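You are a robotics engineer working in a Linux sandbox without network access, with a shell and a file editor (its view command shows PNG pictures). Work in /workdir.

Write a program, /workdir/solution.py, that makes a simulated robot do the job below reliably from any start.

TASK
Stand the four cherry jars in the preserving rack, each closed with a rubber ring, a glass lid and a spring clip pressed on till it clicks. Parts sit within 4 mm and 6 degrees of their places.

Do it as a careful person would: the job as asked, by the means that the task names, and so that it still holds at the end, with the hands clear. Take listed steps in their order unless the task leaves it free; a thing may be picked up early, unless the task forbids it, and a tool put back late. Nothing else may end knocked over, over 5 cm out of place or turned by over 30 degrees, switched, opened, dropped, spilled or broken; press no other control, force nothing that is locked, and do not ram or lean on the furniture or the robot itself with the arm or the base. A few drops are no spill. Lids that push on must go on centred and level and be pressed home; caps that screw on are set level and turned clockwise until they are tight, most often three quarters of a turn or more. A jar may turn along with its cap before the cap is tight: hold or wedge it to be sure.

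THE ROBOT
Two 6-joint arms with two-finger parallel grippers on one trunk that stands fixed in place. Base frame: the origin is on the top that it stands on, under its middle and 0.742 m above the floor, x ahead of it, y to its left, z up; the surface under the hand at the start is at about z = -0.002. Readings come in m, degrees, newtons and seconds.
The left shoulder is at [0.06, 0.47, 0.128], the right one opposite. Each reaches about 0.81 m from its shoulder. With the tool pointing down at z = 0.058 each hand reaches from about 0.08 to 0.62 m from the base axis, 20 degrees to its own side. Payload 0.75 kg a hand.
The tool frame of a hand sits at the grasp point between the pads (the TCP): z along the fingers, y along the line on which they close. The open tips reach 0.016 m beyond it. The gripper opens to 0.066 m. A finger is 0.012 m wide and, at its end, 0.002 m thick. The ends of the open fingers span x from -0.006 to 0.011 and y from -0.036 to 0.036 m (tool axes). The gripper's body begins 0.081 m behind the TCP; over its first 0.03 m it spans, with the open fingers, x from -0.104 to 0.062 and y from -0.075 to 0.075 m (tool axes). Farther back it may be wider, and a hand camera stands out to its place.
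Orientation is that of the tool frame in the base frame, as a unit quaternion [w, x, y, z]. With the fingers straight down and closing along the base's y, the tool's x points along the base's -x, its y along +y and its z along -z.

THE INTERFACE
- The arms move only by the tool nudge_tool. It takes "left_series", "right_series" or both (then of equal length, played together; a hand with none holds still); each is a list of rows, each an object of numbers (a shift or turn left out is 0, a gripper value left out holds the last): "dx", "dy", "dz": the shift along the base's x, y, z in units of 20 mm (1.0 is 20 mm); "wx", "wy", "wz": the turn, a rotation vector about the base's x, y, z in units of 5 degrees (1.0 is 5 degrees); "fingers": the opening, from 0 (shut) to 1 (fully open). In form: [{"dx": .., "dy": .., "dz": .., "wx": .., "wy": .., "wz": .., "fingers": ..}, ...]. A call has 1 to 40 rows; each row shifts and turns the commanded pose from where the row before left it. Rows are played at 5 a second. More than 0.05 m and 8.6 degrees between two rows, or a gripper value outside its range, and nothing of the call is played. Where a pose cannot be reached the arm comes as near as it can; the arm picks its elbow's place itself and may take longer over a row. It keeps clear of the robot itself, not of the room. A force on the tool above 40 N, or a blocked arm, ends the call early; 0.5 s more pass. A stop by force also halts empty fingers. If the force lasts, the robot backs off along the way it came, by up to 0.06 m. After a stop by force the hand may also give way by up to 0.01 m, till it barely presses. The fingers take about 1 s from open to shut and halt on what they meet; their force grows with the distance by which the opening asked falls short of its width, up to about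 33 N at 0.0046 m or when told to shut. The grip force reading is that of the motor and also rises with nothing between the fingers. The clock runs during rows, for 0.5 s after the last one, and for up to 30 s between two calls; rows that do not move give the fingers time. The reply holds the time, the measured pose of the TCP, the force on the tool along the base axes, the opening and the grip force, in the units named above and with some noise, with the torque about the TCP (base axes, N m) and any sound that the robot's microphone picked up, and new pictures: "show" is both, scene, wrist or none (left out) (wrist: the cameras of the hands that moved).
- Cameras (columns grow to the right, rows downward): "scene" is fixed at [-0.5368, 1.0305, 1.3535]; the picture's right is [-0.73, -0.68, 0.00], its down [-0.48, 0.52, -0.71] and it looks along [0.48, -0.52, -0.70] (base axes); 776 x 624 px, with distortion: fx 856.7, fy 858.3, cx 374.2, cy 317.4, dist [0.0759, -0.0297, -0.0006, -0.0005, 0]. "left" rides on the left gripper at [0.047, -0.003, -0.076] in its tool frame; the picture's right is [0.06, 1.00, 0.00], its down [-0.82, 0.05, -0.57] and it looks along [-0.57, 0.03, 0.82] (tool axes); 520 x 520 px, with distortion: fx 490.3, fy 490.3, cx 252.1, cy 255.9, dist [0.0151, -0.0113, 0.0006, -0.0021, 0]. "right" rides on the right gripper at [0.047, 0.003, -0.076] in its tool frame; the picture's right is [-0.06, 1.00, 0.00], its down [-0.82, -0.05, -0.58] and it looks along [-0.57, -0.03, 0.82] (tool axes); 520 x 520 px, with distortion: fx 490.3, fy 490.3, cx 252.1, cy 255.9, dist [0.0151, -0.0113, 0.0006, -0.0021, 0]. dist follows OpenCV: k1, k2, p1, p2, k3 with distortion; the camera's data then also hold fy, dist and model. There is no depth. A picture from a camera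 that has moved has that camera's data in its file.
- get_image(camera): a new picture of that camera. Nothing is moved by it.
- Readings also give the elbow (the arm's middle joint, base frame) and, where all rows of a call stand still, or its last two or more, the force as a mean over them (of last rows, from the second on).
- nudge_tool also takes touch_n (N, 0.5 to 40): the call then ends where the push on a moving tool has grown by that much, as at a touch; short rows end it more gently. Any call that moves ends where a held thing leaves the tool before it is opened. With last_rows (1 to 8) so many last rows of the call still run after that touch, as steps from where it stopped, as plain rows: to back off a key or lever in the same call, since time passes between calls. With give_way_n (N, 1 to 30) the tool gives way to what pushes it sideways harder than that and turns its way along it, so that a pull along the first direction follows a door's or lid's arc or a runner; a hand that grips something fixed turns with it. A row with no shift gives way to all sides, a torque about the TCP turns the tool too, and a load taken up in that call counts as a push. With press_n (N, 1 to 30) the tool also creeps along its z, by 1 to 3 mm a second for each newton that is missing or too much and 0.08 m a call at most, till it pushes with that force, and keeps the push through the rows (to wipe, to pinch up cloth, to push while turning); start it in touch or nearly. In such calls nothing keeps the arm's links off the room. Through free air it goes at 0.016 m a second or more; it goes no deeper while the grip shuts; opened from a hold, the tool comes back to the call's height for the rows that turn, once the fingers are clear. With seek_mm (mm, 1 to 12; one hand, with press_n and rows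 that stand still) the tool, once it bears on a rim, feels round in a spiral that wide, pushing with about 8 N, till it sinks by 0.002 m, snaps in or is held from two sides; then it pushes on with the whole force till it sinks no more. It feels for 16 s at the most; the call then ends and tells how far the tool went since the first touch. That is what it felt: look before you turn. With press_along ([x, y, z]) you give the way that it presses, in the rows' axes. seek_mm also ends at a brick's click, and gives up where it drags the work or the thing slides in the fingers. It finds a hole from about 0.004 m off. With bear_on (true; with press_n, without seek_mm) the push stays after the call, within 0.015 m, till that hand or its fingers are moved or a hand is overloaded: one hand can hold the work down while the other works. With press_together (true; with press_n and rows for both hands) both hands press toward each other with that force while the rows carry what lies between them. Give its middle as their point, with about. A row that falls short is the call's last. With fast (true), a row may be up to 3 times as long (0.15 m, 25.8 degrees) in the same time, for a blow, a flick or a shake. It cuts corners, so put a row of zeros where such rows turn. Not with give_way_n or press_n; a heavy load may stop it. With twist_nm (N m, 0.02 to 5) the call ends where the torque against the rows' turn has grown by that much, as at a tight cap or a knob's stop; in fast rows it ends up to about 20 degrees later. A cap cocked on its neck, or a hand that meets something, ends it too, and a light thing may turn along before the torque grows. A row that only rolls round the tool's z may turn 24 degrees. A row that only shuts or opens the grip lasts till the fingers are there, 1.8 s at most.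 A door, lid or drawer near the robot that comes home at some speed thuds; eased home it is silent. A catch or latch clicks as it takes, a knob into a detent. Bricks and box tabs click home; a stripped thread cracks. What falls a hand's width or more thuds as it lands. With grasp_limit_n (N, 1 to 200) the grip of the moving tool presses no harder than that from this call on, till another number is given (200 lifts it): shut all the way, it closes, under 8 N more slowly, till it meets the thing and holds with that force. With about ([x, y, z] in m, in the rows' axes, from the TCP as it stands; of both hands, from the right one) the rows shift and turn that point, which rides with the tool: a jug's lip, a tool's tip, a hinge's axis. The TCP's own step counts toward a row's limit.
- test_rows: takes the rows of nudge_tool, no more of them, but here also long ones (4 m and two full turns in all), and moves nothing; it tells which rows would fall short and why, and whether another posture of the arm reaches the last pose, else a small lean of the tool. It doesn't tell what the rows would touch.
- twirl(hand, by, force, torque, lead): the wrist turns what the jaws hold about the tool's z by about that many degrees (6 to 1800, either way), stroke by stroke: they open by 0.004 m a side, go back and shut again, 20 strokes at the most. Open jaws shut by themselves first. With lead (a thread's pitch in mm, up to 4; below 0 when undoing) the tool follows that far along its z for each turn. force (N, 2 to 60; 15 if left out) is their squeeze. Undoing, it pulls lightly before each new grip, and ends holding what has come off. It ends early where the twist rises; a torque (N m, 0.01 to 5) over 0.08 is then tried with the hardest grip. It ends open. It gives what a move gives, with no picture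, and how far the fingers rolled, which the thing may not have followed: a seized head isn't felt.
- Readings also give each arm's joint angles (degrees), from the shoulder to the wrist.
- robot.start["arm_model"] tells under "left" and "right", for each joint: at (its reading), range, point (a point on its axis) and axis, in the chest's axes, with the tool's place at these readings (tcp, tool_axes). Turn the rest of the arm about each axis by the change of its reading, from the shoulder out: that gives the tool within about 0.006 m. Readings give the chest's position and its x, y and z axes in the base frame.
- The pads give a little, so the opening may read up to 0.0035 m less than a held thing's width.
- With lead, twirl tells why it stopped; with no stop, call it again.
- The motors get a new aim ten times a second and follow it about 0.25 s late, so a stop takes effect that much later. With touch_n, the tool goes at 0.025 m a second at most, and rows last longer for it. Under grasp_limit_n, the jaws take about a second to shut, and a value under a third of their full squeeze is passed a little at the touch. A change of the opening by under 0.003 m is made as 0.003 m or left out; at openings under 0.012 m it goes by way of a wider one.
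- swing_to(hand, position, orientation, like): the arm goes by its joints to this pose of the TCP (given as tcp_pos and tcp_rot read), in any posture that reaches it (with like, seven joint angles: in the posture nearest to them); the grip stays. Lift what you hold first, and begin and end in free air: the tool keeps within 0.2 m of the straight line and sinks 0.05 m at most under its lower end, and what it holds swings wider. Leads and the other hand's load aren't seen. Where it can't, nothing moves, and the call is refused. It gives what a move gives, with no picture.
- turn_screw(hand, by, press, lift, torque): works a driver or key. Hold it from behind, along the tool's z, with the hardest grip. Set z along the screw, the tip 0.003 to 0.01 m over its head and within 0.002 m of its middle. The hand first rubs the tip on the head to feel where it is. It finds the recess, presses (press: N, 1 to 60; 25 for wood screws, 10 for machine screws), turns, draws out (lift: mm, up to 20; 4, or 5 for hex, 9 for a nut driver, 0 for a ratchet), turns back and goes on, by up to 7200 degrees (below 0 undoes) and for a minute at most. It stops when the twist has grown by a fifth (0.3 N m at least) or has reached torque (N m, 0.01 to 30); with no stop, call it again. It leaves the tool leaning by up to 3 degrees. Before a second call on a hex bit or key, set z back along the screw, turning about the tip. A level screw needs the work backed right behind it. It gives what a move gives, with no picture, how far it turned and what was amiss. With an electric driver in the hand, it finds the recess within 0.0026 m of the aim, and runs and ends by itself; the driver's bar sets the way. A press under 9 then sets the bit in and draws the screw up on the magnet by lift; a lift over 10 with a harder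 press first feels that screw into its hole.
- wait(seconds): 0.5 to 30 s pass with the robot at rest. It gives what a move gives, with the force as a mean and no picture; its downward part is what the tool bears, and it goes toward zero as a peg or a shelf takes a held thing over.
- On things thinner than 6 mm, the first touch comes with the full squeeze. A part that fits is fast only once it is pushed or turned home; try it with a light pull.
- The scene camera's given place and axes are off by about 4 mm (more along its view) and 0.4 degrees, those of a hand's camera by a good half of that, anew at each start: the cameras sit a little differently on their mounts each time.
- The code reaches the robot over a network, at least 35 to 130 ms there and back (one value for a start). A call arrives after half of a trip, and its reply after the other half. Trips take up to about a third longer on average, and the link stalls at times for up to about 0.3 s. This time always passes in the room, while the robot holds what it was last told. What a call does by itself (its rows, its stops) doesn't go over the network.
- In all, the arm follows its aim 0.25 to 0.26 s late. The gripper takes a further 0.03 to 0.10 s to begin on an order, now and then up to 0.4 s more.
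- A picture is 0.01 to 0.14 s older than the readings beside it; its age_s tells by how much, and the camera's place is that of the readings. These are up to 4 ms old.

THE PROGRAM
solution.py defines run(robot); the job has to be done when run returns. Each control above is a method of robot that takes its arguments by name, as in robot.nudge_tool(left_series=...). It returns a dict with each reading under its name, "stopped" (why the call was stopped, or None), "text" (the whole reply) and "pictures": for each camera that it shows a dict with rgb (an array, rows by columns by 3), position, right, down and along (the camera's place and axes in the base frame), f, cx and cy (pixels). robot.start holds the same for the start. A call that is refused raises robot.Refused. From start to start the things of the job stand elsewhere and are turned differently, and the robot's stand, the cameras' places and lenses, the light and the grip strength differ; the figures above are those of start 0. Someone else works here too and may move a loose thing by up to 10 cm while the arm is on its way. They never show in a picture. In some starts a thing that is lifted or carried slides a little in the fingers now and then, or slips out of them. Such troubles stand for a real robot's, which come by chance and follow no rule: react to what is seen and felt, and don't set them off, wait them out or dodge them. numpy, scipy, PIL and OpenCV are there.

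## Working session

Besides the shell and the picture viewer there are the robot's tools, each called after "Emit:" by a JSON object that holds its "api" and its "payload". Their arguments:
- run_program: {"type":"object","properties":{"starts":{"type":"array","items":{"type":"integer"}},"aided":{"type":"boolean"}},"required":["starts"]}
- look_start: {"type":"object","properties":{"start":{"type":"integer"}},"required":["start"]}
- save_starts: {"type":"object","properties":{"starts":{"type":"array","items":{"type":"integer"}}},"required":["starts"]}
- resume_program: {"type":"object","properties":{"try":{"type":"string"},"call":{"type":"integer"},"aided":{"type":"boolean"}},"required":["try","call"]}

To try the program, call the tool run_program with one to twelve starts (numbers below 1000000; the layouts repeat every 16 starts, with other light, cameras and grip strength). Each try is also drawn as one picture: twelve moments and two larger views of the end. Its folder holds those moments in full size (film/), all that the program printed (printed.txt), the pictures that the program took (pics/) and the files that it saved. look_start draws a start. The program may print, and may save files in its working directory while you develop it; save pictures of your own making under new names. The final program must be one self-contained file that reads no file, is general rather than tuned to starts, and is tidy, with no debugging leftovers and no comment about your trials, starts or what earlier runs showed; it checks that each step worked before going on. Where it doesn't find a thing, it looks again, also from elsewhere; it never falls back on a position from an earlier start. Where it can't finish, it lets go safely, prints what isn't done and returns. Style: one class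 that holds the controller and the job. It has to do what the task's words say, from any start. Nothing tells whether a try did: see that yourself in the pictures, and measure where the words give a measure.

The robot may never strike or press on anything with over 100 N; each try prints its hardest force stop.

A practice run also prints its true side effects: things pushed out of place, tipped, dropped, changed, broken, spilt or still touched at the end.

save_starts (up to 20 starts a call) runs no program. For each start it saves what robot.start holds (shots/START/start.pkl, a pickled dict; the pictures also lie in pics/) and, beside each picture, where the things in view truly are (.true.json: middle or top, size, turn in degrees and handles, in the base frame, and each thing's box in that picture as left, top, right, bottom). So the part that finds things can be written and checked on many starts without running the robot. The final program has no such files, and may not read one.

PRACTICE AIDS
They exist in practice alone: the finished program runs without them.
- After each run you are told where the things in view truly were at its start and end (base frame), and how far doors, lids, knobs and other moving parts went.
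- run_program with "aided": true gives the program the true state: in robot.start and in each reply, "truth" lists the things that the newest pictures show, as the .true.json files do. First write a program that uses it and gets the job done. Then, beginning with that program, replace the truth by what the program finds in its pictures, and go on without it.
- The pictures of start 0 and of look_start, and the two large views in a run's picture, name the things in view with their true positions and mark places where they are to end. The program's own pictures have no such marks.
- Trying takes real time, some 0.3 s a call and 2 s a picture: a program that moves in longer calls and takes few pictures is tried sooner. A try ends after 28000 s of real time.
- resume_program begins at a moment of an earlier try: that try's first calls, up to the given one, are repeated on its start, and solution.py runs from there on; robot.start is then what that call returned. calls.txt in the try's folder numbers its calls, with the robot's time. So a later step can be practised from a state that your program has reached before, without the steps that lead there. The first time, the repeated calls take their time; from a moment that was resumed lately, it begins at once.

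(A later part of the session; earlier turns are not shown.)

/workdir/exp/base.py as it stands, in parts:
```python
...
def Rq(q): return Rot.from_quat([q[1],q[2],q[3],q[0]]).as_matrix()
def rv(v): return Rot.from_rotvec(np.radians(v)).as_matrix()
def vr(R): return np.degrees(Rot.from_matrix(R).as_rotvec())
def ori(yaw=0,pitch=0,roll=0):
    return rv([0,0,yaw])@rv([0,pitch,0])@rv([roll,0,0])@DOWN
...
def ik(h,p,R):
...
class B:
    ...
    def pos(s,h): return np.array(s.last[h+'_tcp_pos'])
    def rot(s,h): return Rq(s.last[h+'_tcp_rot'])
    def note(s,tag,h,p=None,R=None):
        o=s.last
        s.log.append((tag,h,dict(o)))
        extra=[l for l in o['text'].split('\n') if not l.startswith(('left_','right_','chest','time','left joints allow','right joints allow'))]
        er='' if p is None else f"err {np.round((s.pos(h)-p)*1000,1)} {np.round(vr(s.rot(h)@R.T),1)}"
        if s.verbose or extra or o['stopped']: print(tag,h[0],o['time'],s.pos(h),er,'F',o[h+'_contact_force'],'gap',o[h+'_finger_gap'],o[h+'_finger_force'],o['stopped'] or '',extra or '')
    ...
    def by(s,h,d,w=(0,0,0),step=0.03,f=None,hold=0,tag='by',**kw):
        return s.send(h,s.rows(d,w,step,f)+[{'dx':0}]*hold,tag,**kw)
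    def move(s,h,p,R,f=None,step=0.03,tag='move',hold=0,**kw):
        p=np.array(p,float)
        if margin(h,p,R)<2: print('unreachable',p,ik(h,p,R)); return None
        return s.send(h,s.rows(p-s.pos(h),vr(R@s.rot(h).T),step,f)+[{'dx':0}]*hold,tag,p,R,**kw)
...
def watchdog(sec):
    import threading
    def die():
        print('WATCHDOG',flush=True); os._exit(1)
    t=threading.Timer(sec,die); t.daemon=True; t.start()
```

```bash
cd /workdir; timeout 100 python3 - <<'E'
exec(open('/workdir/exp/base.py').read())
L=pickle.load(open('/workdir/runs/003_start7/log.pkl','rb'))
q0=None
for t,h,o,c in L[:45]+L[-9:]:
    if 'time' not in o: continue
    m=ik(h,o[h+'_tcp_pos'],Rq(o[h+'_tcp_rot'])); cq=ik(h,*c)
    if q0 is None: q0=cq
    print(t,np.round(cq-q0,2)[:5],np.round(m-cq,2),o[h+'_contact_force'],o[h+'_moment'])
E
```

```text
move [0. 0. 0. 0. 0.] [-0.27 -0.37  0.07 -0.51  0.33 -0.42] [0.9, -0.7, 1.0] [0.06, 0.06, -0.04]
zero [0. 0. 0. 0. 0.] [-0.2  -0.43  0.08 -0.31  0.27 -0.45] [0.9, -0.4, 0.9] [0.07, 0.09, -0.02]
zero [0. 0. 0. 0. 0.] [-0.2  -0.43  0.08 -0.31  0.27 -0.45] [0.7, -0.5, 1.7] [0.06, 0.03, -0.03]
ax0+1 [-0.09  0.16 -0.18  0.    0.02] [-0.12 -0.58  0.25 -0.31  0.25 -0.37] [0.8, 0.4, 1.0] [0.03, 0.05, 0.0]
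ax0+1 [-0.17  0.33 -0.37  0.    0.04] [ 0.12 -0.73  0.4  -0.43  0.05 -0.14] [-0.1, 0.6, 0.1] [0.03, 0.12, -0.03]
ax0+1 [-0.26  0.49 -0.56  0.    0.06] [ 0.24 -0.78  0.48 -0.47  0.18 -0.02] [-2.3, 1.2, -1.5] [0.01, 0.03, -0.02]
ax0+1 [-0.34  0.66 -0.74  0.    0.08] [ 0.29 -0.92  0.83 -0.41  0.07  0.03] [-2.3, 0.5, -0.5] [0.04, 0.08, -0.02]
ax0+1 [-0.43  0.82 -0.93  0.    0.11] [ 0.37 -1.05  0.99 -0.41  0.03  0.12] [-1.7, 2.2, -1.2] [0.01, 0.03, 0.0]
ax0+1 [-0.51  0.99 -1.12  0.    0.13] [ 0.52 -1.04  0.98 -0.47 -0.07  0.26] [-2.1, 1.3, -1.4] [0.02, 0.06, -0.02]
ax0-1 [-0.43  0.82 -0.93  0.    0.11] [ 0.44 -0.8   0.76 -0.47 -0.08  0.18] [-1.3, 0.6, -1.1] [0.04, 0.06, 0.01]
ax0-1 [-0.34  0.66 -0.74  0.    0.08] [ 0.36 -0.64  0.57 -0.47 -0.05  0.1 ] [-1.2, 1.1, -0.2] [0.0, 0.04, -0.05]
ax0-1 [-0.26  0.49 -0.56  0.    0.06] [ 0.29 -0.46  0.37 -0.47 -0.03  0.03] [0.1, 0.0, 0.5] [0.03, 0.02, 0.0]
ax0-1 [-0.17  0.33 -0.37  0.    0.04] [ 0.19 -0.31  0.22 -0.47 -0.03 -0.07] [2.0, -0.3, 1.3] [0.0, 0.04, 0.0]
ax0-1 [-0.09  0.16 -0.18  0.    0.02] [ 0.19 -0.06  0.1  -0.45  0.09 -0.07] [2.1, -0.2, 1.0] [0.04, 0.03, -0.01]
ax0-1 [0. 0. 0. 0. 0.] [ 0.18  0.03  0.05 -0.45  0.06  0.04] [1.5, -1.1, 1.9] [0.01, 0.06, 0.01]
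ax0-1 [ 0.09 -0.16  0.18  0.   -0.02] [ 0.21  0.22 -0.13 -0.45  0.05  0.07] [1.0, -1.2, 0.8] [-0.02, 0.01, 0.0]
ax0-1 [ 0.17 -0.33  0.37  0.   -0.04] [ 0.1   0.41  0.08 -0.38  0.   -0.03] [1.7, -1.4, 0.6] [0.03, 0.04, 0.0]
ax1+1 [ 0.03 -0.42  0.47  0.   -0.05] [ 0.25  0.51 -0.03 -0.38  0.01  0.11] [2.6, -1.4, 0.4] [0.03, 0.08, 0.04]
ax1+1 [-0.12 -0.52  0.58  0.   -0.06] [ 0.45  0.61  0.01 -0.42  0.03  0.31] [2.4, -1.6, 1.6] [0.04, 0.07, -0.01]
ax1+1 [-0.27 -0.61  0.69  0.   -0.07] [ 0.55  0.71  0.07 -0.36 -0.04  0.31] [2.4, -2.0, 1.1] [0.05, 0.04, 0.01]
ax1+1 [-0.42 -0.71  0.79  0.   -0.08] [ 0.64  0.78  0.05 -0.46 -0.03  0.38] [2.6, -2.0, 1.1] [0.01, 0.04, -0.02]
ax1+1 [-0.57 -0.8   0.9   0.   -0.09] [ 0.6   0.81  0.15 -0.4  -0.06  0.35] [2.2, -2.2, 2.9] [0.04, 0.04, 0.01]
ax1+1 [-0.72 -0.9   1.    0.   -0.1 ] [ 0.59  0.98  0.01 -0.35  0.01  0.23] [2.9, -1.3, 2.1] [0.0, 0.02, 0.02]
ax1-1 [-0.57 -0.8   0.9   0.   -0.09] [ 0.44  0.88  0.11 -0.35  0.    0.08] [1.8, -2.6, 2.1] [0.04, 0.05, 0.0]
ax1-1 [-0.42 -0.71  0.79  0.   -0.08] [ 0.31  0.8   0.21 -0.35 -0.01 -0.05] [2.4, -1.7, 0.8] [-0.01, -0.01, 0.01]
ax1-1 [-0.27 -0.61  0.69  0.   -0.07] [ 0.16  0.7   0.31 -0.35 -0.02 -0.09] [2.2, -0.8, 0.8] [0.01, 0.07, -0.01]
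ax1-1 [-0.12 -0.52  0.58  0.   -0.06] [ 0.08  0.54  0.49 -0.41 -0.13 -0.17] [-0.1, -0.6, -1.3] [0.02, -0.01, 0.01]
ax1-1 [ 0.03 -0.42  0.47  0.   -0.05] [-0.06  0.5   0.45 -0.41 -0.06 -0.31] [-0.3, 0.4, -0.1] [-0.02, -0.02, -0.01]
ax1-1 [ 0.17 -0.33  0.37  0.   -0.04] [ 0.05  0.38  0.58 -0.4  -0.05 -0.09] [-0.1, 0.4, -0.9] [0.0, 0.02, -0.03]
ax1-1 [ 0.32 -0.23  0.26  0.   -0.03] [ 0.11  0.26  0.76 -0.46 -0.22 -0.03] [0.1, 0.0, -1.4] [0.0, 0.02, 0.01]
ax1-1 [ 0.47 -0.13  0.15  0.   -0.02] [ 0.22  0.14  0.76 -0.41 -0.26  0.08] [0.2, 0.2, -1.3] [-0.01, -0.02, 0.0]
ax2+1 [ 0.47 -0.12 -0.05  0.    0.18] [ 0.23  0.23  0.42 -0.37 -0.15  0.1 ] [-1.1, 1.3, -0.9] [-0.04, -0.05, 0.02]
ax2+1 [ 0.47 -0.11 -0.26  0.    0.37] [ 0.23  0.22  0.54 -0.37 -0.27  0.1 ] [-0.4, 0.6, -1.0] [-0.03, -0.08, 0.03]
ax2+1 [ 0.47 -0.1  -0.47 -0.    0.56] [ 0.25  0.19  0.44 -0.37 -0.14  0.11] [-1.6, 0.8, -1.0] [-0.08, -0.05, -0.01]
ax2+1 [ 0.47 -0.08 -0.67  0.    0.76] [ 0.27  0.15  0.66 -0.37 -0.32  0.13] [-1.1, 0.4, -1.8] [-0.07, -0.07, 0.04]
ax2+1 [ 0.47 -0.07 -0.88  0.    0.95] [ 0.25  0.15  0.7  -0.31 -0.26  0.11] [-0.9, 1.7, -2.0] [-0.06, -0.04, -0.02]
ax2+1 [ 0.47 -0.05 -1.09  0.    1.14] [ 0.33  0.18  0.58 -0.37 -0.27  0.19] [-0.9, 1.6, -1.2] [-0.07, -0.08, 0.0]
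ax2-1 [ 0.47 -0.07 -0.88  0.    0.95] [ 0.33  0.2   0.35 -0.37 -0.06  0.19] [0.0, 0.4, -0.2] [0.01, -0.02, 0.01]
ax2-1 [ 0.47 -0.08 -0.67  0.    0.76] [ 0.33  0.21  0.14 -0.37  0.13  0.19] [1.5, -0.9, 1.8] [0.05, 0.07, 0.0]
ax2-1 [ 0.47 -0.1  -0.47 -0.    0.56] [ 0.33  0.14  0.05 -0.39  0.04  0.19] [1.3, -0.7, 0.9] [0.05, 0.06, -0.01]
ax2-1 [ 0.47 -0.11 -0.26  0.    0.37] [ 0.29  0.19 -0.05 -0.39  0.1   0.15] [1.3, -0.8, 1.7] [0.03, 0.1, -0.04]
ax2-1 [ 0.47 -0.12 -0.05  0.    0.18] [ 0.23  0.17 -0.17 -0.3   0.18  0.09] [1.7, -0.8, 1.6] [0.0, 0.07, 0.0]
ax2-1 [ 0.47 -0.13  0.15  0.   -0.02] [ 0.23  0.19 -0.14 -0.3   0.12  0.1 ] [1.7, -1.0, 1.7] [0.04, 0.07, -0.02]
ax2-1 [ 0.47 -0.14  0.35  0.   -0.21] [ 0.24  0.21 -0.07 -0.3   0.03  0.11] [1.7, -0.7, 1.8] [0.03, 0.08, -0.05]
ax2-1 [ 0.47 -0.15  0.56  0.   -0.4 ] [ 0.29  0.18  0.06 -0.35 -0.17  0.16] [1.9, -1.3, 2.6] [0.01, 0.04, 0.06]
move [ 25.38   9.44  24.41  -0.   -33.85] [ 0.12 -0.75  0.44 -0.44  0.05  0.46] [-0.1, 0.0, 0.8] [-0.09, 0.0, 0.0]
move [ 59.29   6.89  41.55 -50.01 -36.41] [ 0.03 -0.55  0.05  0.07 -0.13  0.33] [1.0, 0.3, 1.3] [0.04, 0.08, 0.04]
move [ 12.13   0.06  19.24   0.   -19.3 ] [ 0.61 -1.11  1.03 -0.74 -0.35  0.59] [-2.1, -1.6, -1.0] [-0.01, -0.03, 0.01]
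move [-16.01  21.98   8.46   0.   -30.44] [ 0.35 -1.09  1.32 -0.06  0.02  0.15] [-3.4, -0.6, -0.4] [0.02, 0.08, 0.03]
move [ -8.    -1.24  41.42 -24.52 -66.14] [-0.01  1.   -0.49  1.18  1.04 -0.6 ] [2.8, 0.8, -0.8] [-0.02, 0.05, -0.02]
```

```bash
cd /workdir; cat exp/base.py > solution.py; cat >> solution.py <<'E'
def run(robot):
    watchdog(600)
    b=B(robot); b.verbose=False; t0=time.time(); h='left'
    rng=np.random.default_rng(1); R=ori(-50); c=np.array([0.33,0.06,0.19]); rec=[]
    b.move(h,c,R)
    for k in range(24):
        p=c+rng.uniform(-0.02,0.02,3); s=''
        for i in range(6):
            d=p-b.pos(h); w=vr(R@b.rot(h).T)*(1 if (k//6)%2==0 or i==0 else 0)
            b.by(h,d,w,hold=0 if k<12 else 2,step=0.01); rec.append((d,w,b.pos(h),b.rot(h),b.last[h+'_contact_force'],b.last[h+'_moment'],b.last['time']))
            s+=' |'+' '.join('%4.1f'%v for v in (b.pos(h)-p)*1000)
        print(s,np.round(vr(b.rot(h)@R.T),1))
    pickle.dump(rec,open('rec.pkl','wb'))
    print('real',time.time()-t0)
E
```

```text
(no output)
```

Emit:
{"api": "run_program", "payload": {"starts": [7]}}

```text
start 7: the program ran to its end; ended at 165 s after 145 calls; force stops 0; side effects: none; picture: runs/005_start7/film.png
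truly, at the start (base frame, m): preserving rack middle [0.357, -0.008, 0.056], turned -83.0 degrees; cherry jar middle [0.428, 0.193, 0.043], turned 15.0 degrees; rubber ring middle [0.254, -0.185, 0.024], turned -92.0 degrees; glass lid middle [0.462, -0.367, 0.013], turned -4.0 degrees; cherry jar middle [0.352, 0.416, 0.043], turned -162.0 degrees; rubber ring middle [0.25, -0.283, 0.024], turned -92.0 degrees; glass lid middle [0.353, -0.424, 0.013], turned 35.0 degrees; cherry jar middle [0.442, 0.402, 0.043], turned 171.0 degrees; rubber ring middle [0.246, -0.381, 0.024], turned -92.0 degrees; glass lid middle [0.454, -0.17, 0.013], turned 24.0 degrees; cherry jar middle [0.315, 0.193, 0.043], turned 93.0 degrees; rubber ring middle [0.349, -0.189, 0.024], turned -92.0 degrees; glass lid middle [0.298, -0.325, 0.013], turned 153.0 degrees; spring clip middle [0.12, 0.314, 0.006], turned -48.0 degrees; spring clip middle [0.098, 0.19, 0.006], turned 96.0 degrees; spring clip middle [0.243, 0.168, 0.021], turned -86.0 degrees
truly, at the end (base frame, m): preserving rack middle [0.357, -0.008, 0.056], turned -83.0 degrees; cherry jar middle [0.428, 0.193, 0.043], turned 15.0 degrees; rubber ring middle [0.254, -0.185, 0.024], turned -92.0 degrees; glass lid middle [0.462, -0.367, 0.013], turned -4.0 degrees; cherry jar middle [0.352, 0.416, 0.043], turned -162.0 degrees; rubber ring middle [0.25, -0.283, 0.024], turned -92.0 degrees; glass lid middle [0.353, -0.424, 0.013], turned 35.0 degrees; cherry jar middle [0.442, 0.402, 0.043], turned 171.0 degrees; rubber ring middle [0.246, -0.381, 0.024], turned -92.0 degrees; glass lid middle [0.454, -0.17, 0.013], turned 24.0 degrees; cherry jar middle [0.315, 0.193, 0.043], turned 93.0 degrees; rubber ring middle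 [0.349, -0.189, 0.024], turned -92.0 degrees; glass lid middle [0.298, -0.325, 0.013], turned 153.0 degrees; spring clip middle [0.12, 0.314, 0.006], turned -48.0 degrees; spring clip middle [0.098, 0.19, 0.006], turned 96.0 degrees; spring clip middle [0.243, 0.168, 0.021], turned -86.0 degrees
.6 -0.7  0.3 |-1.7  0.0  0.9 |-2.1  0.7  4.1 |-1.1  0.7  5.1 | 1.0 -1.2  2.9 [-0.9 -0.5 -0.1]
 | 3.9  0.1 -10.3 | 0.7  0.4 -1.1 |-0.4 -0.3  1.1 |-1.3  0.2  0.4 |-1.6  0.6  0.4 |-1.2  0.7  0.9 [ 0.   0.1 -0.1]
 |-0.8  2.0 10.9 | 1.3  0.6  4.2 | 1.3  0.5 -0.2 | 0.9  0.2 -0.2 | 0.1 -0.6 -0.3 |-0.3 -0.5 -0.2 [ 0.4  0.1 -0.1]
 |-1.1  0.2 -0.5 | 0.2 -1.3  0.6 |-1.0 -1.2  0.6 | 0.3 -0.2 -3.6 | 0.1  0.0 -4.1 | 0.2  0.1 -4.1 [ 0.2  0.3 -0.1]
 | 2.2 -1.8 -5.7 |-0.2  1.1 -0.1 |-0.7  0.9  1.0 |-0.3  0.6  2.2 |-0.2  0.5  2.6 | 0.4 -0.5  2.3 [-0.  -0.1  0.2]
 |-0.4 -3.8 -8.7 |-0.0  1.7 -3.5 | 0.5  0.7  5.2 | 1.0  0.1  3.6 | 0.9  0.8 -2.9 |-0.7  0.4 -0.4 [0.7 0.3 0.1]
 |-2.6 -0.6 13.9 | 0.0  0.0 -3.2 |-0.4  1.0 -3.1 | 0.0  0.3  1.8 | 0.1  0.2  2.0 | 0.5 -0.6  2.0 [-1.1 -0.7 -0.1]
 | 0.3  2.3  1.8 | 0.1  1.0  0.1 | 0.5 -0.8  0.1 | 0.1 -1.1  0.0 | 0.1 -1.1  0.1 |-0.1 -0.6 -0.7 [-0.2 -0.2  0.2]
 |-3.1  0.5  4.1 |-1.2  0.1 -0.2 |-0.3  0.6 -0.3 | 1.0 -0.5 -1.7 | 1.1 -0.6 -2.0 | 0.7 -0.1 -1.9 [ 0.   0.  -0.4]
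 | 1.9 -5.1 -13.3 |-0.3  2.2 -4.0 | 0.2  1.4  6.1 | 1.2  0.2  3.7 | 0.7  0.9 -5.8 |-0.6  0.8 -1.0 [1.2 0.9 0.1]
 |-0.2 -1.9  2.0 |-1.2 -0.1  1.0 |-0.8 -0.0  0.5 | 0.4  0.1  0.4 | 0.4  1.0  1.5 | 0.4  1.0  1.5 [-0.1  0.   0.3]
 |-1.6 -1.4 -4.2 |-0.6 -1.6 -3.3 | 1.0  0.6 -0.8 | 1.0  0.4  2.2 | 0.2  0.0  2.1 | 1.9 -0.2  2.1 [-0.3 -0.4  0.1]
 |-4.4  3.1 12.5 |-0.3 -1.0  0.6 |-0.0 -0.5 -0.4 | 0.8 -1.2 -4.1 | 0.7 -1.1 -4.1 | 0.4 -0.6 -4.8 [0.4 0.4 0.1]
 |-0.2 -0.8 -4.1 |-0.6  0.9 -3.8 | 1.5  1.1  1.9 | 2.0  0.1  2.2 | 0.3  0.8  0.6 |-1.7  1.6  3.5 [-0.  -0.1  0.1]
 | 1.0 -0.7 -2.6 |-0.4  0.4 -0.3 |-0.4  0.4 -0.3 |-0.9  0.8  1.9 |-0.3 -0.3  3.3 |-0.3 -0.4  4.0 [-0.4 -0.2 -0.1]
 |-2.4 -0.9  7.6 |-0.3  0.6 -0.2 | 1.0  0.5 -0.9 | 1.7  0.8 -0.8 | 0.9 -0.5 -2.3 | 0.2 -0.9 -2.2 [ 0.2 -0.1 -0.1]
 | 2.2 -0.9 -13.2 |-1.8  0.4 -2.9 |-1.1 -0.4  7.4 |-0.8 -1.3 -0.5 |-0.4 -1.1 -0.5 | 0.1 -0.8 -0.6 [0.8 0.3 0.5]
 | 1.9  1.7 -1.3 | 1.5  1.7 -0.2 |-0.3  0.7 -0.1 |-0.8  0.0  1.8 |-0.8  0.0  1.8 |-0.5 -0.8  1.7 [-0.3  0.2  0.1]
 |-0.5  2.4 11.9 | 0.8 -0.6  3.8 |-0.3 -0.3 -3.7 |-1.0  0.4 -3.1 |-0.4 -0.5  3.2 |-0.5 -1.0  1.2 [-1.2 -0.7 -0.4]
 | 0.3 -2.2 -19.0 |-0.4  1.6 -2.9 | 0.9 -0.0  6.6 | 0.6  0.1 -1.1 | 0.6  0.1 -1.1 | 0.9  0.2  0.6 [ 1.3  0.9 -0.2]
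 | 0.6 -0.4 -3.2 | 0.1  0.3 -0.8 | 0.2 -0.5  3.7 | 0.5 -0.7 -0.3 | 0.4 -0.6  0.1 |-0.8  1.4  0.6 [0.5 0.3 0.2]
 |-4.3  0.5 15.8 |-0.6 -0.5 -0.2 | 0.1  0.2 -0.4 | 0.1  0.2 -0.4 | 0.4  0.4  0.5 | 0.4  0.4  0.5 [-1.6 -1.   0. ]
real 94.94848799705505
```

```bash
cd /workdir; python3 -c "import matplotlib; print(matplotlib.__version__)"; timeout 100 python3 - <<'E'
exec(open('/workdir/exp/base.py').read())
rec=pickle.load(open('/workdir/runs/005_start7/rec.pkl','rb'))
p=np.array([0.33,0.06,0.19]); R=ori(-50); q0=ik('left',p,R)
def jac(p,R):
    q=ik('left',p,R); Ji=np.zeros((6,6))
    for k in range(3):
        Ji[:,k]=np.radians(ik('left',p+np.eye(3)[k]*1e-4,R)-q)/1e-4
        Ji[:,3+k]=(ik('left',p,rv(np.eye(3)[k]*0.01)@R)-q)/0.01
    return np.linalg.inv(Ji)
for i,(d,w,pm,Rm,F,M,t) in enumerate(rec[:66]):
    p=p+d; R=rv(w)@R
    m=ik('left',pm,Rm); c=ik('left',p,R); tau=jac(pm,Rm).T@np.r_[F,M]
    print('*' if i%6==0 else ' ',np.round(d*1000,1),'c',np.round(c-q0,1)[:3],'m',np.round(m-q0,1)[:3],'m-c',np.round(m-c,1)[[0,1,2,4]],'tau',np.round(tau[:3],1),np.round((pm-p)*1000,1))
E
```

```text
* [  0.4  14.2 -15.2] c [-1.  -2.7  7.4] m [-0.6 -1.5  8.2] m-c [ 0.4  1.2  0.9 -0.3] tau [ 0.2  0.1 -1.1] [ -3.3  -0.9 -14.8]
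  [ 3.4  4.7 15.8] c [-1.6 -4.8  7.6] m [-1.1 -3.1  8.4] m-c [ 0.5  1.6  0.8 -0.3] tau [ 0.3  0.1 -0.5] [ -3.1  -1.9 -17.7]
  [-0.1  1.   3. ] c [-1.8 -5.2  7.8] m [-1.3 -3.8  8.3] m-c [ 0.4  1.5  0.6 -0.2] tau [ 0.2 -0.2 -1.3] [ -1.7  -1.7 -15.4]
  [-1.4 -0.3 -2.3] c [-1.7 -5.2  8.1] m [-1.4 -3.9  8.9] m-c [ 0.3  1.3  0.9 -0.5] tau [-0.6 -0.1 -1.3] [ -0.8  -0.7 -15.2]
  [-0.9 -1.  -0.2] c [-1.6 -4.9  7.8] m [-1.4 -3.8  8.8] m-c [ 0.2  1.1  1.1 -0.6] tau [0.3 0.3 0.1] [ -0.3   0.2 -15. ]
  [-0.5 -0.9 -0.1] c [-1.4 -4.8  7.6] m [-1.4 -3.8  8.8] m-c [ 0.   1.   1.3 -0.7] tau [-0.   0.3  0.2] [ -0.2   1.  -14.9]
* [ 17.4 -26.3  11. ] c [-1.2  3.6 -8.3] m [-1.2  2.5 -6.3] m-c [ 0.  -1.2  2.  -0.9] tau [0.3 0.5 1.2] [-2.1  2.9 -0.2]
  [  1.8  -1.9 -14.7] c [-1.3  5.5 -8.7] m [-1.   4.8 -7.4] m-c [ 0.3 -0.8  1.3 -0.9] tau [-0.   0.7  1.4] [-2.2  0.2 -0.2]
  [ 0.1  2.7 -0.1] c [-1.5  5.1 -8. ] m [-1.   4.9 -7.4] m-c [ 0.5 -0.1  0.5 -0.7] tau [-0.  -0.3 -0.4] [-2.1 -2.5 -1.5]
  [-0.2  2.8  1.3] c [-1.7  4.5 -7.2] m [-1.2  5.  -6.1] m-c [ 0.5  0.5  1.  -0.8] tau [-0.1 -0.9 -1.5] [-3.3 -2.5 -9.9]
  [ 1.2 -0.   8.4] c [-1.8  3.9 -7.8] m [-1.3  4.9 -6.1] m-c [ 0.5  1.   1.7 -0.8] tau [0.  1.  0.7] [ -3.9  -1.5 -17.7]
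  [ 0.5 -1.   7.7] c [-1.7  3.4 -8.5] m [-1.4  4.6 -6.5] m-c [ 0.3  1.2  2.  -0.9] tau [ 0.1 -0.3 -0.9] [ -2.5  -0.9 -20.4]
* [-6.2  3.3  7.8] c [-1.3  1.7 -7.1] m [-1.3  3.4 -6.4] m-c [ 0.   1.7  0.7 -0.5] tau [-0.  -0.1 -1.2] [  1.   -1.6 -18.4]
  [-3.5  0.8 -2. ] c [-1.1  1.1 -5.8] m [-0.9  2.6 -4.8] m-c [ 0.1  1.5  1.  -0.8] tau [-0.  -0.4 -1.2] [  0.4  -2.3 -18.1]
  [ 0.6  0.7 -0.3] c [-1.2  1.3 -6. ] m [-0.9  2.3 -4.4] m-c [ 0.3  1.   1.6 -1.2] tau [-0.2 -0.6 -1.6] [ -1.3  -2.3 -17.1]
  [ 1.7 -0.  -0.9] c [-1.3  1.8 -6.7] m [-0.9  2.5 -5.2] m-c [ 0.5  0.6  1.4 -0.7] tau [0.4 0.9 0.9] [ -3.4  -1.5 -13. ]
  [ 2.1 -0.7 -4.1] c [-1.5  2.1 -6.4] m [-1.   2.4 -5.3] m-c [ 0.5  0.3  1.1 -0.2] tau [-0.1  0.4  0.4] [-4.6 -0.8 -7.9]
  [ 1.1 -0.7 -5.1] c [-1.6  2.5 -6.1] m [-1.1  2.4 -4.9] m-c [ 0.5 -0.2  1.2 -0.9] tau [ 0.2 -0.5 -0.9] [-3.6 -2.  -5. ]
* [-33.   14.9  -3.4] c [ 0.7 -4.6  6.1] m [ 0.8 -3.   6.6] m-c [ 0.1  1.5  0.5 -0.6] tau [-0.6 -0.1 -1.3] [  0.3  -1.9 -15.3]
  [-3.9 -0.1 10.3] c [ 1.2 -6.   6.3] m [ 1.3 -4.3  6.8] m-c [ 0.1  1.7  0.4 -0.3] tau [ 0.1  0.2 -0.7] [  1.   -1.5 -16.5]
  [-0.7 -0.4  1.1] c [ 1.1 -6.3  6.6] m [ 1.3 -4.6  6.9] m-c [ 0.2  1.7  0.3 -0.2] tau [-0.2  0.4 -0.4] [  0.6  -1.9 -15.4]
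  [ 0.4  0.3 -1.1] c [ 1.  -6.2  6.7] m [ 1.3 -4.8  7.3] m-c [ 0.3  1.4  0.6 -0.4] tau [ 0.2 -0.1 -1.2] [ -0.7  -1.7 -15. ]
  [ 1.3 -0.2 -0.4] c [ 0.9 -6.   6.4] m [ 1.3 -4.8  7.3] m-c [ 0.4  1.2  0.9 -0.3] tau [-0.1  0.8  0.3] [ -2.3  -1.2 -14.6]
  [ 1.6 -0.6 -0.4] c [ 0.8 -5.8  6.1] m [ 1.3 -4.7  7.2] m-c [ 0.5  1.   1.  -0.2] tau [-0.1  0.9  0.7] [ -3.5  -0.5 -13.8]
* [ 13.3   0.7 -10.3] c [-0.5 -4.4  6. ] m [-0.1 -4.8  7.2] m-c [ 0.4 -0.4  1.2 -0.3] tau [0.2 0.6 0.9] [-4.3  1.5 -2.9]
  [  0.8  -2.  -10.9] c [-0.5 -2.9  5.7] m [-0.3 -3.9  6.9] m-c [ 0.2 -0.9  1.2 -0.5] tau [ 0.1 -0.   0.8] [-3.   2.   1.3]
  [-1.3 -0.6 -4.2] c [-0.3 -2.4  5.7] m [-0.3 -3.3  6.9] m-c [ 0.  -0.9  1.2 -0.6] tau [ 0.2 -0.   0.7] [-1.6  2.5  1.1]
  [-1.3 -0.5  0.2] c [-0.1 -2.4  5.7] m [-0.2 -3.3  6.9] m-c [-0.1 -0.9  1.2 -0.7] tau [-0.2 -0.   0.2] [-0.7  2.6  0.8]
  [-0.9 -0.2  0.2] c [ 0.1 -2.5  5.7] m [-0.1 -3.3  6.8] m-c [-0.1 -0.8  1.2 -0.7] tau [0.4 0.1 1. ] [-0.6  2.   0.5]
  [-0.1  0.6  0.3] c [ 0.1 -2.6  5.8] m [ 0.1 -3.   6.4] m-c [-0.  -0.4  0.6 -0.2] tau [-0.   0.1  1.1] [-0.9  1.5  0.3]
* [  5.2 -25.6   4.2] c [ 1.1  3.4 -4.8] m [ 1.3  2.5 -3.4] m-c [ 0.2 -0.8  1.5 -0.8] tau [-0.3  0.3  1. ] [-2.1  1.7 -0.2]
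  [ 1.1 -0.2  0.5] c [ 0.9  3.8 -5.6] m [ 1.2  3.1 -4.6] m-c [ 0.3 -0.6  1.  -0.6] tau [0.1 0.5 1.3] [-1.9  0.5  0.3]
  [-0.2  1.3 -0.6] c [ 0.8  3.5 -5.1] m [ 1.3  3.3 -4.8] m-c [ 0.5 -0.3  0.3 -0. ] tau [ 0.3 -0.2  0.7] [-2.9 -0.7  0.9]
  [ 1.   1.2 -0.6] c [ 0.6  3.2 -4.3] m [ 1.   3.2 -3.8] m-c [ 0.4  0.   0.5 -0.2] tau [ 0.1 -0.5 -0.7] [-2.7 -0.9 -2.7]
  [-0.3  0.2  3.6] c [ 0.7  2.9 -4.6] m [ 1.   3.2 -3.8] m-c [ 0.3  0.3  0.8 -0.4] tau [ 0.5 -0.  -0.5] [-2.6 -0.8 -6.8]
  [-0.1 -0.   4.1] c [ 0.8  2.6 -4.9] m [ 1.   3.1 -3.7] m-c [ 0.3  0.5  1.2 -0.7] tau [0.  0.5 0.3] [ -2.5  -0.7 -11. ]
* [-10.2   5.   18. ] c [ 1.5  0.3 -4.5] m [ 1.7  1.6 -3.5] m-c [ 0.2  1.3  1.  -0.9] tau [-0.4 -0.3 -1.3] [ -0.3  -2.5 -16.7]
  [-2.2  1.8  5.7] c [ 1.6 -0.2 -4.8] m [ 1.8  0.9 -3.3] m-c [ 0.2  1.1  1.5 -1. ] tau [ 0.6  0.3 -0.8] [ -0.5  -1.4 -16.8]
  [ 0.2 -1.1  0.1] c [ 1.6  0.1 -5.3] m [ 1.8  0.9 -3.5] m-c [ 0.2  0.8  1.8 -1. ] tau [-0.1  0.7  0.4] [ -1.3  -0.5 -15.8]
  [ 0.7 -0.9 -1. ] c [ 1.6  0.4 -5.6] m [ 1.8  0.9 -3.9] m-c [ 0.2  0.6  1.7 -0.8] tau [0.1 0.2 0.7] [ -1.6   0.1 -13.6]
  [ 0.3 -0.6 -2.2] c [ 1.6  0.5 -5.3] m [ 1.8  1.  -4.1] m-c [ 0.2  0.5  1.2 -0.3] tau [0.4 0.9 0.6] [ -1.8   0.6 -11. ]
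  [ 0.2 -0.5 -2.6] c [ 1.6  0.5 -4.9] m [ 1.8  0.8 -3.8] m-c [ 0.1  0.4  1.1 -0.5] tau [ 0.8 -0.1 -0.6] [-1.5  0.2 -8.8]
* [2.7 9.4 6.9] c [ 0.7 -0.9 -3.9] m [ 1.3  0.4 -2.7] m-c [ 0.5  1.3  1.2 -1. ] tau [-0.2 -0.3 -1.2] [ -1.9  -3.7 -17.5]
  [0.4 3.8 8.7] c [ 0.5 -1.3 -5. ] m [ 0.8 -0.  -3. ] m-c [ 0.4  1.3  2.  -1.1] tau [0.9 0.7 0.3] [ -1.9  -2.  -21. ]
  [ 0.  -1.7  3.5] c [ 0.6 -0.7 -6.6] m [ 0.9 -0.1 -4.5] m-c [ 0.3  0.6  2.1 -1.3] tau [0.  0.7 0.5] [ -1.4  -1.3 -15.8]
  [-0.5 -0.7 -5.2] c [ 0.7 -0.9 -5.3] m [ 0.9  0.  -4.5] m-c [ 0.2  0.9  0.8 -0.4] tau [-0.  -0.2 -1.3] [ -0.4  -1.2 -12.3]
  [-1.  -0.1 -3.6] c [ 0.8 -1.2 -4.1] m [ 0.8 -0.1 -3. ] m-c [ 0.   1.1  1.1 -0.5] tau [ 0.1 -0.3 -1.6] [  0.4  -0.4 -15.2]
  [-0.9 -0.8  2.9] c [ 0.9 -1.  -5. ] m [ 1.  -0.1 -3.4] m-c [ 0.1  0.9  1.6 -0.7] tau [-0.1  0.4  0.1] [ -0.3   0.  -15.6]
* [ 28.    9.2 -17.2] c [-2.5 -0.2 -2.9] m [-2.1 -0.1 -2.8] m-c [0.4 0.1 0.2 0.3] tau [-0.2 -0.2 -0.3] [-2.8 -0.6 -1.8]
  [  2.6   0.6 -13.9] c [-2.8 -0.4 -0.1] m [-2.4 -0.1  0.4] m-c [0.4 0.3 0.5 0. ] tau [-0.2 -0.4 -0.9] [-2.8 -0.6 -5. ]
  [-0.  -0.   3.2] c [-2.8 -0.3 -0.8] m [-2.4 -0.1  0.5] m-c [ 0.4  0.2  1.3 -0.4] tau [0.3 0.4 0.6] [-3.2  0.4 -8.2]
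  [ 0.4 -1.   3.1] c [-2.7  0.1 -2. ] m [-2.4 -0.2 -0.4] m-c [ 0.3 -0.2  1.6 -0.8] tau [0.2 0.3 0.9] [-3.1  0.7 -6.4]
  [-0.  -0.3 -1.8] c [-2.7  0.1 -1.7] m [-2.4 -0.1 -0.5] m-c [ 0.3 -0.2  1.2 -0.4] tau [0.1 0.8 1.3] [-3.   0.9 -4.5]
  [-0.1 -0.2 -2. ] c [-2.7  0.1 -1.2] m [-2.4 -0.1 -0.5] m-c [ 0.3 -0.2  0.8 -0.2] tau [-0.3 -0.5 -0.4] [-2.5  0.4 -2.5]
* [-27.9 -22.   15.2] c [ 1.4  2.7 -8.6] m [ 1.5  1.6 -6.6] m-c [ 0.1 -1.1  1.9 -0.9] tau [0.3 1.1 1.6] [-2.2  2.6 -0.7]
  [-0.3 -2.3 -1.8] c [ 1.6  3.1 -8.9] m [ 1.6  1.9 -6.8] m-c [ 0.  -1.2  2.1 -0.9] tau [0.1 0.5 1.3] [-2.   3.6 -0.6]
  [-0.1 -1.  -0.1] c [ 1.7  3.3 -9.3] m [ 1.7  2.3 -7.5] m-c [ 0.  -1.   1.8 -0.8] tau [-0.3  0.8  1.5] [-1.5  2.8 -0.5]
  [-0.5  0.8 -0.1] c [ 1.7  3.  -8.8] m [ 1.8  2.3 -7.5] m-c [ 0.1 -0.7  1.3 -0.6] tau [-0.1  0.1  0.9] [-1.4  1.7 -0.5]
  [-0.1  1.1 -0. ] c [ 1.6  2.7 -8.3] m [ 1.8  2.3 -7.5] m-c [ 0.2 -0.4  0.7 -0.4] tau [ 0.  -0.5 -0.2] [-1.3  0.5 -0.4]
  [-0.1  1.1 -0.1] c [ 1.6  2.4 -7.7] m [ 1.8  2.3 -7.3] m-c [ 0.2 -0.1  0.4 -0.2] tau [ 0.  -0.4 -0.6] [-1.3 -0.1 -1.1]
* [  9.6  -1.2 -13.2] c [ 0.7  3.9 -7.6] m [ 1.2  2.7 -6.3] m-c [ 0.5 -1.1  1.3 -0.7] tau [ 0.1 -0.1  0.1] [-4.5  0.4  3. ]
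  [ 3.1 -0.5 -4.1] c [ 0.4  4.3 -7.6] m [ 1.   3.1 -6.1] m-c [ 0.6 -1.2  1.5 -0.6] tau [-0.1 -0.3  0.3] [-5.7  0.4  2.7]
  [ 1.2 -0.1  0.2] c [ 0.3  4.5 -8. ] m [ 0.9  3.1 -6.1] m-c [ 0.6 -1.4  1.9 -0.8] tau [-0.  -0.1  0.1] [-6.1  1.   2.4]
  [ 0.3 -0.6  0.3] c [ 0.3  4.8 -8.5] m [ 0.8  3.7 -6.7] m-c [ 0.5 -1.1  1.8 -0.9] tau [0.1 0.6 1.3] [-5.1  0.5  0.6]
  [-1.   0.5  1.7] c [ 0.4  4.5 -8.4] m [ 0.8  3.8 -7. ] m-c [ 0.5 -0.7  1.5 -0.8] tau [0.2 0.4 1.1] [-4.  -0.2 -1.4]
  [-1.1  0.6  2. ] c [ 0.4  4.3 -8.4] m [ 0.8  3.8 -6.9] m-c [ 0.4 -0.5  1.5 -0.9] tau [0.3 0.6 1. ] [-3.4 -0.3 -3.3]Traceback (most recent call last):
  File "<string>", line 1, in <module>
    import matplotlib; print(matplotlib.__version__)
    ^^^^^^^^^^^^^^^^^
ModuleNotFoundError: No module named 'matplotlib'
```

```bash
cd /workdir; cat >> exp/base.py <<'E'
def fk(h,q):
    sg=-1 if h=='left' else 1
    S=np.array([0.06,-sg*0.47,0.128]); a,b,c=0.3059,0.300,0.1997
    Z=rv([0,0,sg*q[0]]); U=Z@rv([0,q[1]+11.3,0]); F=Z@rv([0,q[1]+q[2],0])
    R=F@Rot.from_euler('ZYZ',[sg*q[3],q[4],sg*q[5]],degrees=True).as_matrix()
    return S+a*U[:,2]+b*F[:,2]+c*R[:,2],R
def quat(R):
    x,y,z,w=Rot.from_matrix(R).as_quat(); return [float(w),float(x),float(y),float(z)]
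E
cat exp/base.py > solution.py; cat >> solution.py <<'E'
def run(robot):
    watchdog(900)
    b=B(robot); b.verbose=False; t0=time.time()
    rng=np.random.default_rng(1); rec=[]
    for h,sg in (('left',1),('right',-1)):
        for k,p in enumerate([[0.3,0.35,0.2],[0.5,0.4,0.15],[0.3,0.05,0.2],[0.15,0.2,0.12],[0.35,0.25,0.16],[0.25,0.45,0.14]]):
            p=np.array(p)*[1,sg,1]; R=ori(-sg*40,*( (20,10) if k in(3,4) else (0,0)))
            q=ik(h,p,R)
            b.last=robot.swing_to(hand=h,position=p.tolist(),orientation=quat(R),like=np.insert(q,2,0).tolist()); b.note('swing',h,p,R)
            def put(tag,c): rec.append((h,k,tag,c,ik(h,b.pos(h),b.rot(h)),b.last['time']))
            put('swing',q); c=q
            for d in ([-3,-0.5,0,3.5,0.5,0,-0.5,-0.5,-0.5,-0.5,-0.5,-0.5,-0.5]):
                n=c+d*np.array([1,1,-1 if k%2 else 1,1,1,1]); p0,R0=fk(h,c); p1,R1=fk(h,n)
                b.by(h,p1-p0,vr(R1@R0.T),step=0.015,hold=1); c=n; put(d,c)
    pickle.dump(rec,open('rec.pkl','wb'))
    print('real',time.time()-t0)
E
```

```text
(no output)
```

Emit:
{"api": "run_program", "payload": {"starts": [7,3]}}

```text
start 7: the program ran to its end; ended at 191 s after 168 calls; force stops 0; side effects: none; picture: runs/006_start7/film.png
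truly, at the start (base frame, m): preserving rack middle [0.357, -0.008, 0.056], turned -83.0 degrees; cherry jar middle [0.428, 0.193, 0.043], turned 15.0 degrees; rubber ring middle [0.254, -0.185, 0.024], turned -92.0 degrees; glass lid middle [0.462, -0.367, 0.013], turned -4.0 degrees; cherry jar middle [0.352, 0.416, 0.043], turned -162.0 degrees; rubber ring middle [0.25, -0.283, 0.024], turned -92.0 degrees; glass lid middle [0.353, -0.424, 0.013], turned 35.0 degrees; cherry jar middle [0.442, 0.402, 0.043], turned 171.0 degrees; rubber ring middle [0.246, -0.381, 0.024], turned -92.0 degrees; glass lid middle [0.454, -0.17, 0.013], turned 24.0 degrees; cherry jar middle [0.315, 0.193, 0.043], turned 93.0 degrees; rubber ring middle [0.349, -0.189, 0.024], turned -92.0 degrees; glass lid middle [0.298, -0.325, 0.013], turned 153.0 degrees; spring clip middle [0.12, 0.314, 0.006], turned -48.0 degrees; spring clip middle [0.098, 0.19, 0.006], turned 96.0 degrees; spring clip middle [0.243, 0.168, 0.021], turned -86.0 degrees
truly, at the end (base frame, m): preserving rack middle [0.357, -0.008, 0.056], turned -83.0 degrees; cherry jar middle [0.428, 0.193, 0.043], turned 15.0 degrees; rubber ring middle [0.254, -0.185, 0.024], turned -92.0 degrees; glass lid middle [0.462, -0.367, 0.013], turned -4.0 degrees; cherry jar middle [0.352, 0.416, 0.043], turned -162.0 degrees; rubber ring middle [0.25, -0.283, 0.024], turned -92.0 degrees; glass lid middle [0.353, -0.424, 0.013], turned 35.0 degrees; cherry jar middle [0.442, 0.402, 0.043], turned 171.0 degrees; rubber ring middle [0.246, -0.381, 0.024], turned -92.0 degrees; glass lid middle [0.454, -0.17, 0.013], turned 24.0 degrees; cherry jar middle [0.315, 0.193, 0.043], turned 93.0 degrees; rubber ring middle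 [0.349, -0.189, 0.024], turned -92.0 degrees; glass lid middle [0.298, -0.325, 0.013], turned 153.0 degrees; spring clip middle [0.12, 0.314, 0.006], turned -48.0 degrees; spring clip middle [0.098, 0.19, 0.006], turned 96.0 degrees; spring clip middle [0.243, 0.168, 0.021], turned -86.0 degrees
real 112.00737452507019

start 3: the program ran to its end; ended at 179 s after 168 calls; force stops 0; side effects: none; picture: runs/006_start3/film.png
truly, at the start (base frame, m): preserving rack middle [0.389, -0.047, 0.056], turned -89.0 degrees; cherry jar middle [0.45, 0.116, 0.044], turned 172.0 degrees; rubber ring middle [0.292, -0.24, 0.024], turned -81.0 degrees; glass lid middle [0.557, -0.457, 0.01], turned -85.0 degrees; cherry jar middle [0.474, 0.253, 0.044], turned -48.0 degrees; rubber ring middle [0.308, -0.336, 0.024], turned -81.0 degrees; glass lid middle [0.527, -0.307, 0.013], turned 37.0 degrees; cherry jar middle [0.394, 0.379, 0.044], turned 144.0 degrees; rubber ring middle [0.323, -0.433, 0.024], turned -81.0 degrees; glass lid middle [0.447, -0.209, 0.013], turned -54.0 degrees; cherry jar middle [0.341, 0.143, 0.044], turned 51.0 degrees; rubber ring middle [0.386, -0.225, 0.024], turned -81.0 degrees; glass lid middle [0.437, -0.361, 0.013], turned -53.0 degrees; spring clip middle [0.183, 0.344, 0.012], turned 28.0 degrees; spring clip middle [0.174, 0.249, 0.01], turned -159.0 degrees; spring clip middle [0.158, 0.053, 0.006], turned 156.0 degrees
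truly, at the end (base frame, m): preserving rack middle [0.389, -0.047, 0.056], turned -89.0 degrees; cherry jar middle [0.45, 0.116, 0.044], turned 172.0 degrees; rubber ring middle [0.292, -0.24, 0.024], turned -81.0 degrees; glass lid middle [0.557, -0.457, 0.01], turned -85.0 degrees; cherry jar middle [0.474, 0.253, 0.044], turned -48.0 degrees; rubber ring middle [0.308, -0.336, 0.024], turned -81.0 degrees; glass lid middle [0.527, -0.307, 0.013], turned 37.0 degrees; cherry jar middle [0.394, 0.379, 0.044], turned 144.0 degrees; rubber ring middle [0.323, -0.433, 0.024], turned -81.0 degrees; glass lid middle [0.447, -0.209, 0.013], turned -54.0 degrees; cherry jar middle [0.341, 0.143, 0.044], turned 51.0 degrees; rubber ring middle [0.386, -0.225, 0.024], turned -81.0 degrees; glass lid middle [0.437, -0.361, 0.013], turned -53.0 degrees; spring clip middle [0.183, 0.344, 0.012], turned 28.0 degrees; spring clip middle [0.174, 0.249, 0.01], turned -159.0 degrees; spring clip middle [0.158, 0.053, 0.006], turned 156.0 degrees
real 105.77544808387756
```

```bash
cd /workdir; timeout 100 python3 - <<'E'
exec(open('/workdir/exp/base.py').read())
f=lambda a:' '.join('%5.2f'%v for v in a)
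for s in (7,3):
    rec=pickle.load(open(f'/workdir/runs/006_start{s}/rec.pkl','rb'))
    for i in range(0,len(rec),14):
        r=rec[i:i+14]; e=[x[4]-x[3] for x in r]
        print(r[0][0][0],r[0][1],'sw',f(e[0]),'| half',f(np.abs(e[3]-e[6])/2),'| mid',f((e[3]+e[6])/2), r[0][3][1:3].round())
    for x in rec[28:42]: print(x[2],f(x[4]-x[3]))
E
```

```text
l 0 sw -0.19  1.67 -0.15 -0.26  0.23  0.43 | half  0.02  0.86  0.53  0.26  0.11  0.05 | mid  0.01  0.57  0.57  0.03 -0.14 -0.08 [-17. 113.]
l 1 sw  0.34  0.15  0.72 -0.38 -0.13  0.27 | half  0.17  1.00  0.31  0.26  0.18  0.21 | mid  0.13  1.18  0.52  0.01 -0.11 -0.12 [18. 81.]
l 2 sw -0.22  0.31  0.61 -0.07 -0.12 -0.21 | half  0.24  1.12  0.46  0.07  0.03  0.20 | mid -0.15  1.52  0.27  0.00  0.07 -0.03 [26. 59.]
l 3 sw -0.26  2.00 -0.17 -0.06 -0.09 -0.19 | half  0.13  0.92  0.31  0.09  0.00  0.25 | mid -0.16  1.07  0.32 -0.05 -0.24 -0.22 [  5. 108.]
l 4 sw  0.36 -0.10  1.01 -0.04 -0.57  0.32 | half  0.23  1.05  0.15  0.16  0.34  0.21 | mid  0.02  1.02  0.63  0.25 -0.29  0.02 [15. 86.]
l 5 sw  0.32  1.30 -0.25 -0.19  0.20  0.24 | half  0.13  0.57  0.19  0.03  0.09  0.33 | mid -0.14  0.30  0.40  0.08 -0.01 -0.22 [-30. 135.]
r 0 sw -0.01  1.55 -0.17 -0.14  0.36  0.60 | half  0.15  0.45  0.52  0.11  0.08  0.03 | mid -0.08  0.79  0.53 -0.05  0.03 -0.07 [-17. 113.]
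r 1 sw  0.25  0.10  0.83 -0.29 -0.04  0.42 | half  0.18  1.14  0.31  0.03  0.03  0.19 | mid -0.07  1.40  0.04 -0.07  0.17 -0.00 [18. 81.]
r 2 sw -0.18  0.10  0.82 -0.06 -0.27 -0.17 | half  0.21  1.35  0.11  0.08  0.06  0.04 | mid -0.11  1.61  0.22  0.00  0.09 -0.12 [26. 59.]
r 3 sw -0.01  1.86 -0.27 -0.52  0.20  0.05 | half  0.12  0.95  0.46  0.10  0.37  0.22 | mid -0.05  0.74  0.43 -0.17  0.08  0.02 [ -1. 115.]
r 4 sw  0.12 -0.15  1.04  0.08 -0.54  0.16 | half  0.13  1.02  0.41  0.06  0.11  0.09 | mid  0.12  1.16  0.54 -0.18 -0.03  0.24 [16. 85.]
r 5 sw  0.08  1.38 -0.24  0.12  0.30  0.17 | half  0.06  0.40  0.30  0.07  0.25  0.01 | mid -0.23  0.53  0.26 -0.02 -0.14 -0.16 [-30. 135.]
swing -0.22  0.31  0.61 -0.07 -0.12 -0.21
-3  0.22  2.43  1.10  0.16 -0.31  0.02
-0.5  0.03  2.64  0.74  0.24  0.11  0.13
0  0.09  2.64  0.73  0.07  0.09  0.17
3.5 -0.39  0.10  0.11 -0.34 -0.08 -0.30
0.5 -0.47  0.43 -0.34  0.02  0.08 -0.30
0 -0.39  0.40 -0.20 -0.07  0.04 -0.23
-0.5  0.13  1.01 -0.33 -0.03  0.70  0.25
-0.5  0.11  1.48  0.08  0.21  0.48  0.10
-0.5  0.04  1.94  0.66  0.21  0.16 -0.16
-0.5  0.25  2.42  0.36  0.02  0.26 -0.01
-0.5  0.14  2.66  0.75  0.17  0.09 -0.03
-0.5  0.05  2.42  1.05  0.39 -0.00 -0.16
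-0.5  0.23  1.90  1.29 -0.03 -0.40  0.12
l 0 sw -0.31 -0.20 -0.26 -0.01  0.35  0.18 | half  0.10  0.73  0.49  0.00  0.08  0.12 | mid  0.20  0.84  0.41 -0.08 -0.00  0.19 [-17. 113.]
l 1 sw  0.19  0.16  0.85 -0.20  0.01  0.09 | half  0.01  1.16  0.55  0.19  0.31  0.03 | mid  0.08  1.27  0.29 -0.06  0.06  0.07 [18. 81.]
l 2 sw -0.09  0.27  0.77 -0.16 -0.16  0.02 | half  0.05  1.26  0.37  0.21  0.07  0.10 | mid  0.04  1.52  0.48 -0.00 -0.07  0.15 [26. 59.]
l 3 sw -0.15  1.87 -0.23 -0.07  0.02  0.08 | half  0.05  1.02  0.51  0.21  0.39  0.24 | mid -0.09  1.22  0.01  0.17  0.11 -0.22 [  5. 108.]
l 4 sw  0.16 -0.13  1.17  0.21 -0.59  0.24 | half  0.11  0.91  0.49  0.08  0.16  0.01 | mid  0.03  1.11  0.59  0.07 -0.34  0.03 [15. 86.]
l 5 sw  0.32  1.24 -0.24 -0.31  0.23  0.27 | half  0.15  0.69  0.39  0.09  0.14  0.28 | mid  0.33  0.43  0.46 -0.23 -0.21  0.28 [-30. 135.]
r 0 sw -0.10  1.31 -0.01 -0.05  0.20  0.49 | half  0.41  0.43  0.56  0.11  0.13  0.53 | mid -0.09  0.60  0.44 -0.11  0.04 -0.13 [-17. 113.]
r 1 sw  0.18  0.07  0.79 -0.17  0.04  0.07 | half  0.06  0.86  0.11  0.23  0.22  0.16 | mid  0.08  1.40  0.07 -0.19  0.19  0.03 [18. 81.]
r 2 sw -0.18  0.19  0.82 -0.06 -0.37 -0.17 | half  0.09  1.10  0.42  0.27  0.16  0.11 | mid -0.06  1.17  0.71  0.14 -0.06  0.07 [26. 59.]
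r 3 sw -0.16  1.84 -0.12 -0.18  0.15  0.10 | half  0.14  1.00  0.51  0.27  0.46  0.32 | mid  0.10  0.93  0.30 -0.30 -0.10  0.06 [ -1. 115.]
r 4 sw  0.20 -0.09  1.00  0.00 -0.55  0.25 | half  0.06  1.01  0.46  0.04  0.08  0.08 | mid  0.02  1.11  0.51 -0.12 -0.32  0.14 [16. 85.]
r 5 sw  0.21  1.18 -0.18  0.15  0.34  0.04 | half  0.11  0.86  0.60  0.04  0.38  0.06 | mid -0.16  0.49  0.19 -0.14  0.12 -0.06 [-30. 135.]
swing -0.09  0.27  0.77 -0.16 -0.16  0.02
-3  0.10  2.50  1.43 -0.08 -0.09  0.14
-0.5  0.09  2.78  0.86  0.21 -0.01  0.05
0  0.09  2.78  0.86  0.21 -0.01  0.05
3.5 -0.03 -0.02  0.01 -0.15 -0.17  0.08
0.5 -0.07  0.31 -0.01 -0.06 -0.06  0.19
0 -0.00  0.26  0.11 -0.22 -0.14  0.25
-0.5  0.26  0.71  0.56  0.13  0.28  0.50
-0.5  0.13  1.21  0.68  0.29  0.09  0.24
-0.5  0.19  1.67  1.03  0.21  0.06  0.25
-0.5  0.24  2.26  1.03  0.13  0.25  0.25
-0.5  0.19  2.42  0.69  0.09  0.31  0.15
-0.5  0.26  2.38  1.07 -0.06  0.22  0.12
-0.5  0.18  2.49  0.84 -0.08  0.51 -0.03
```

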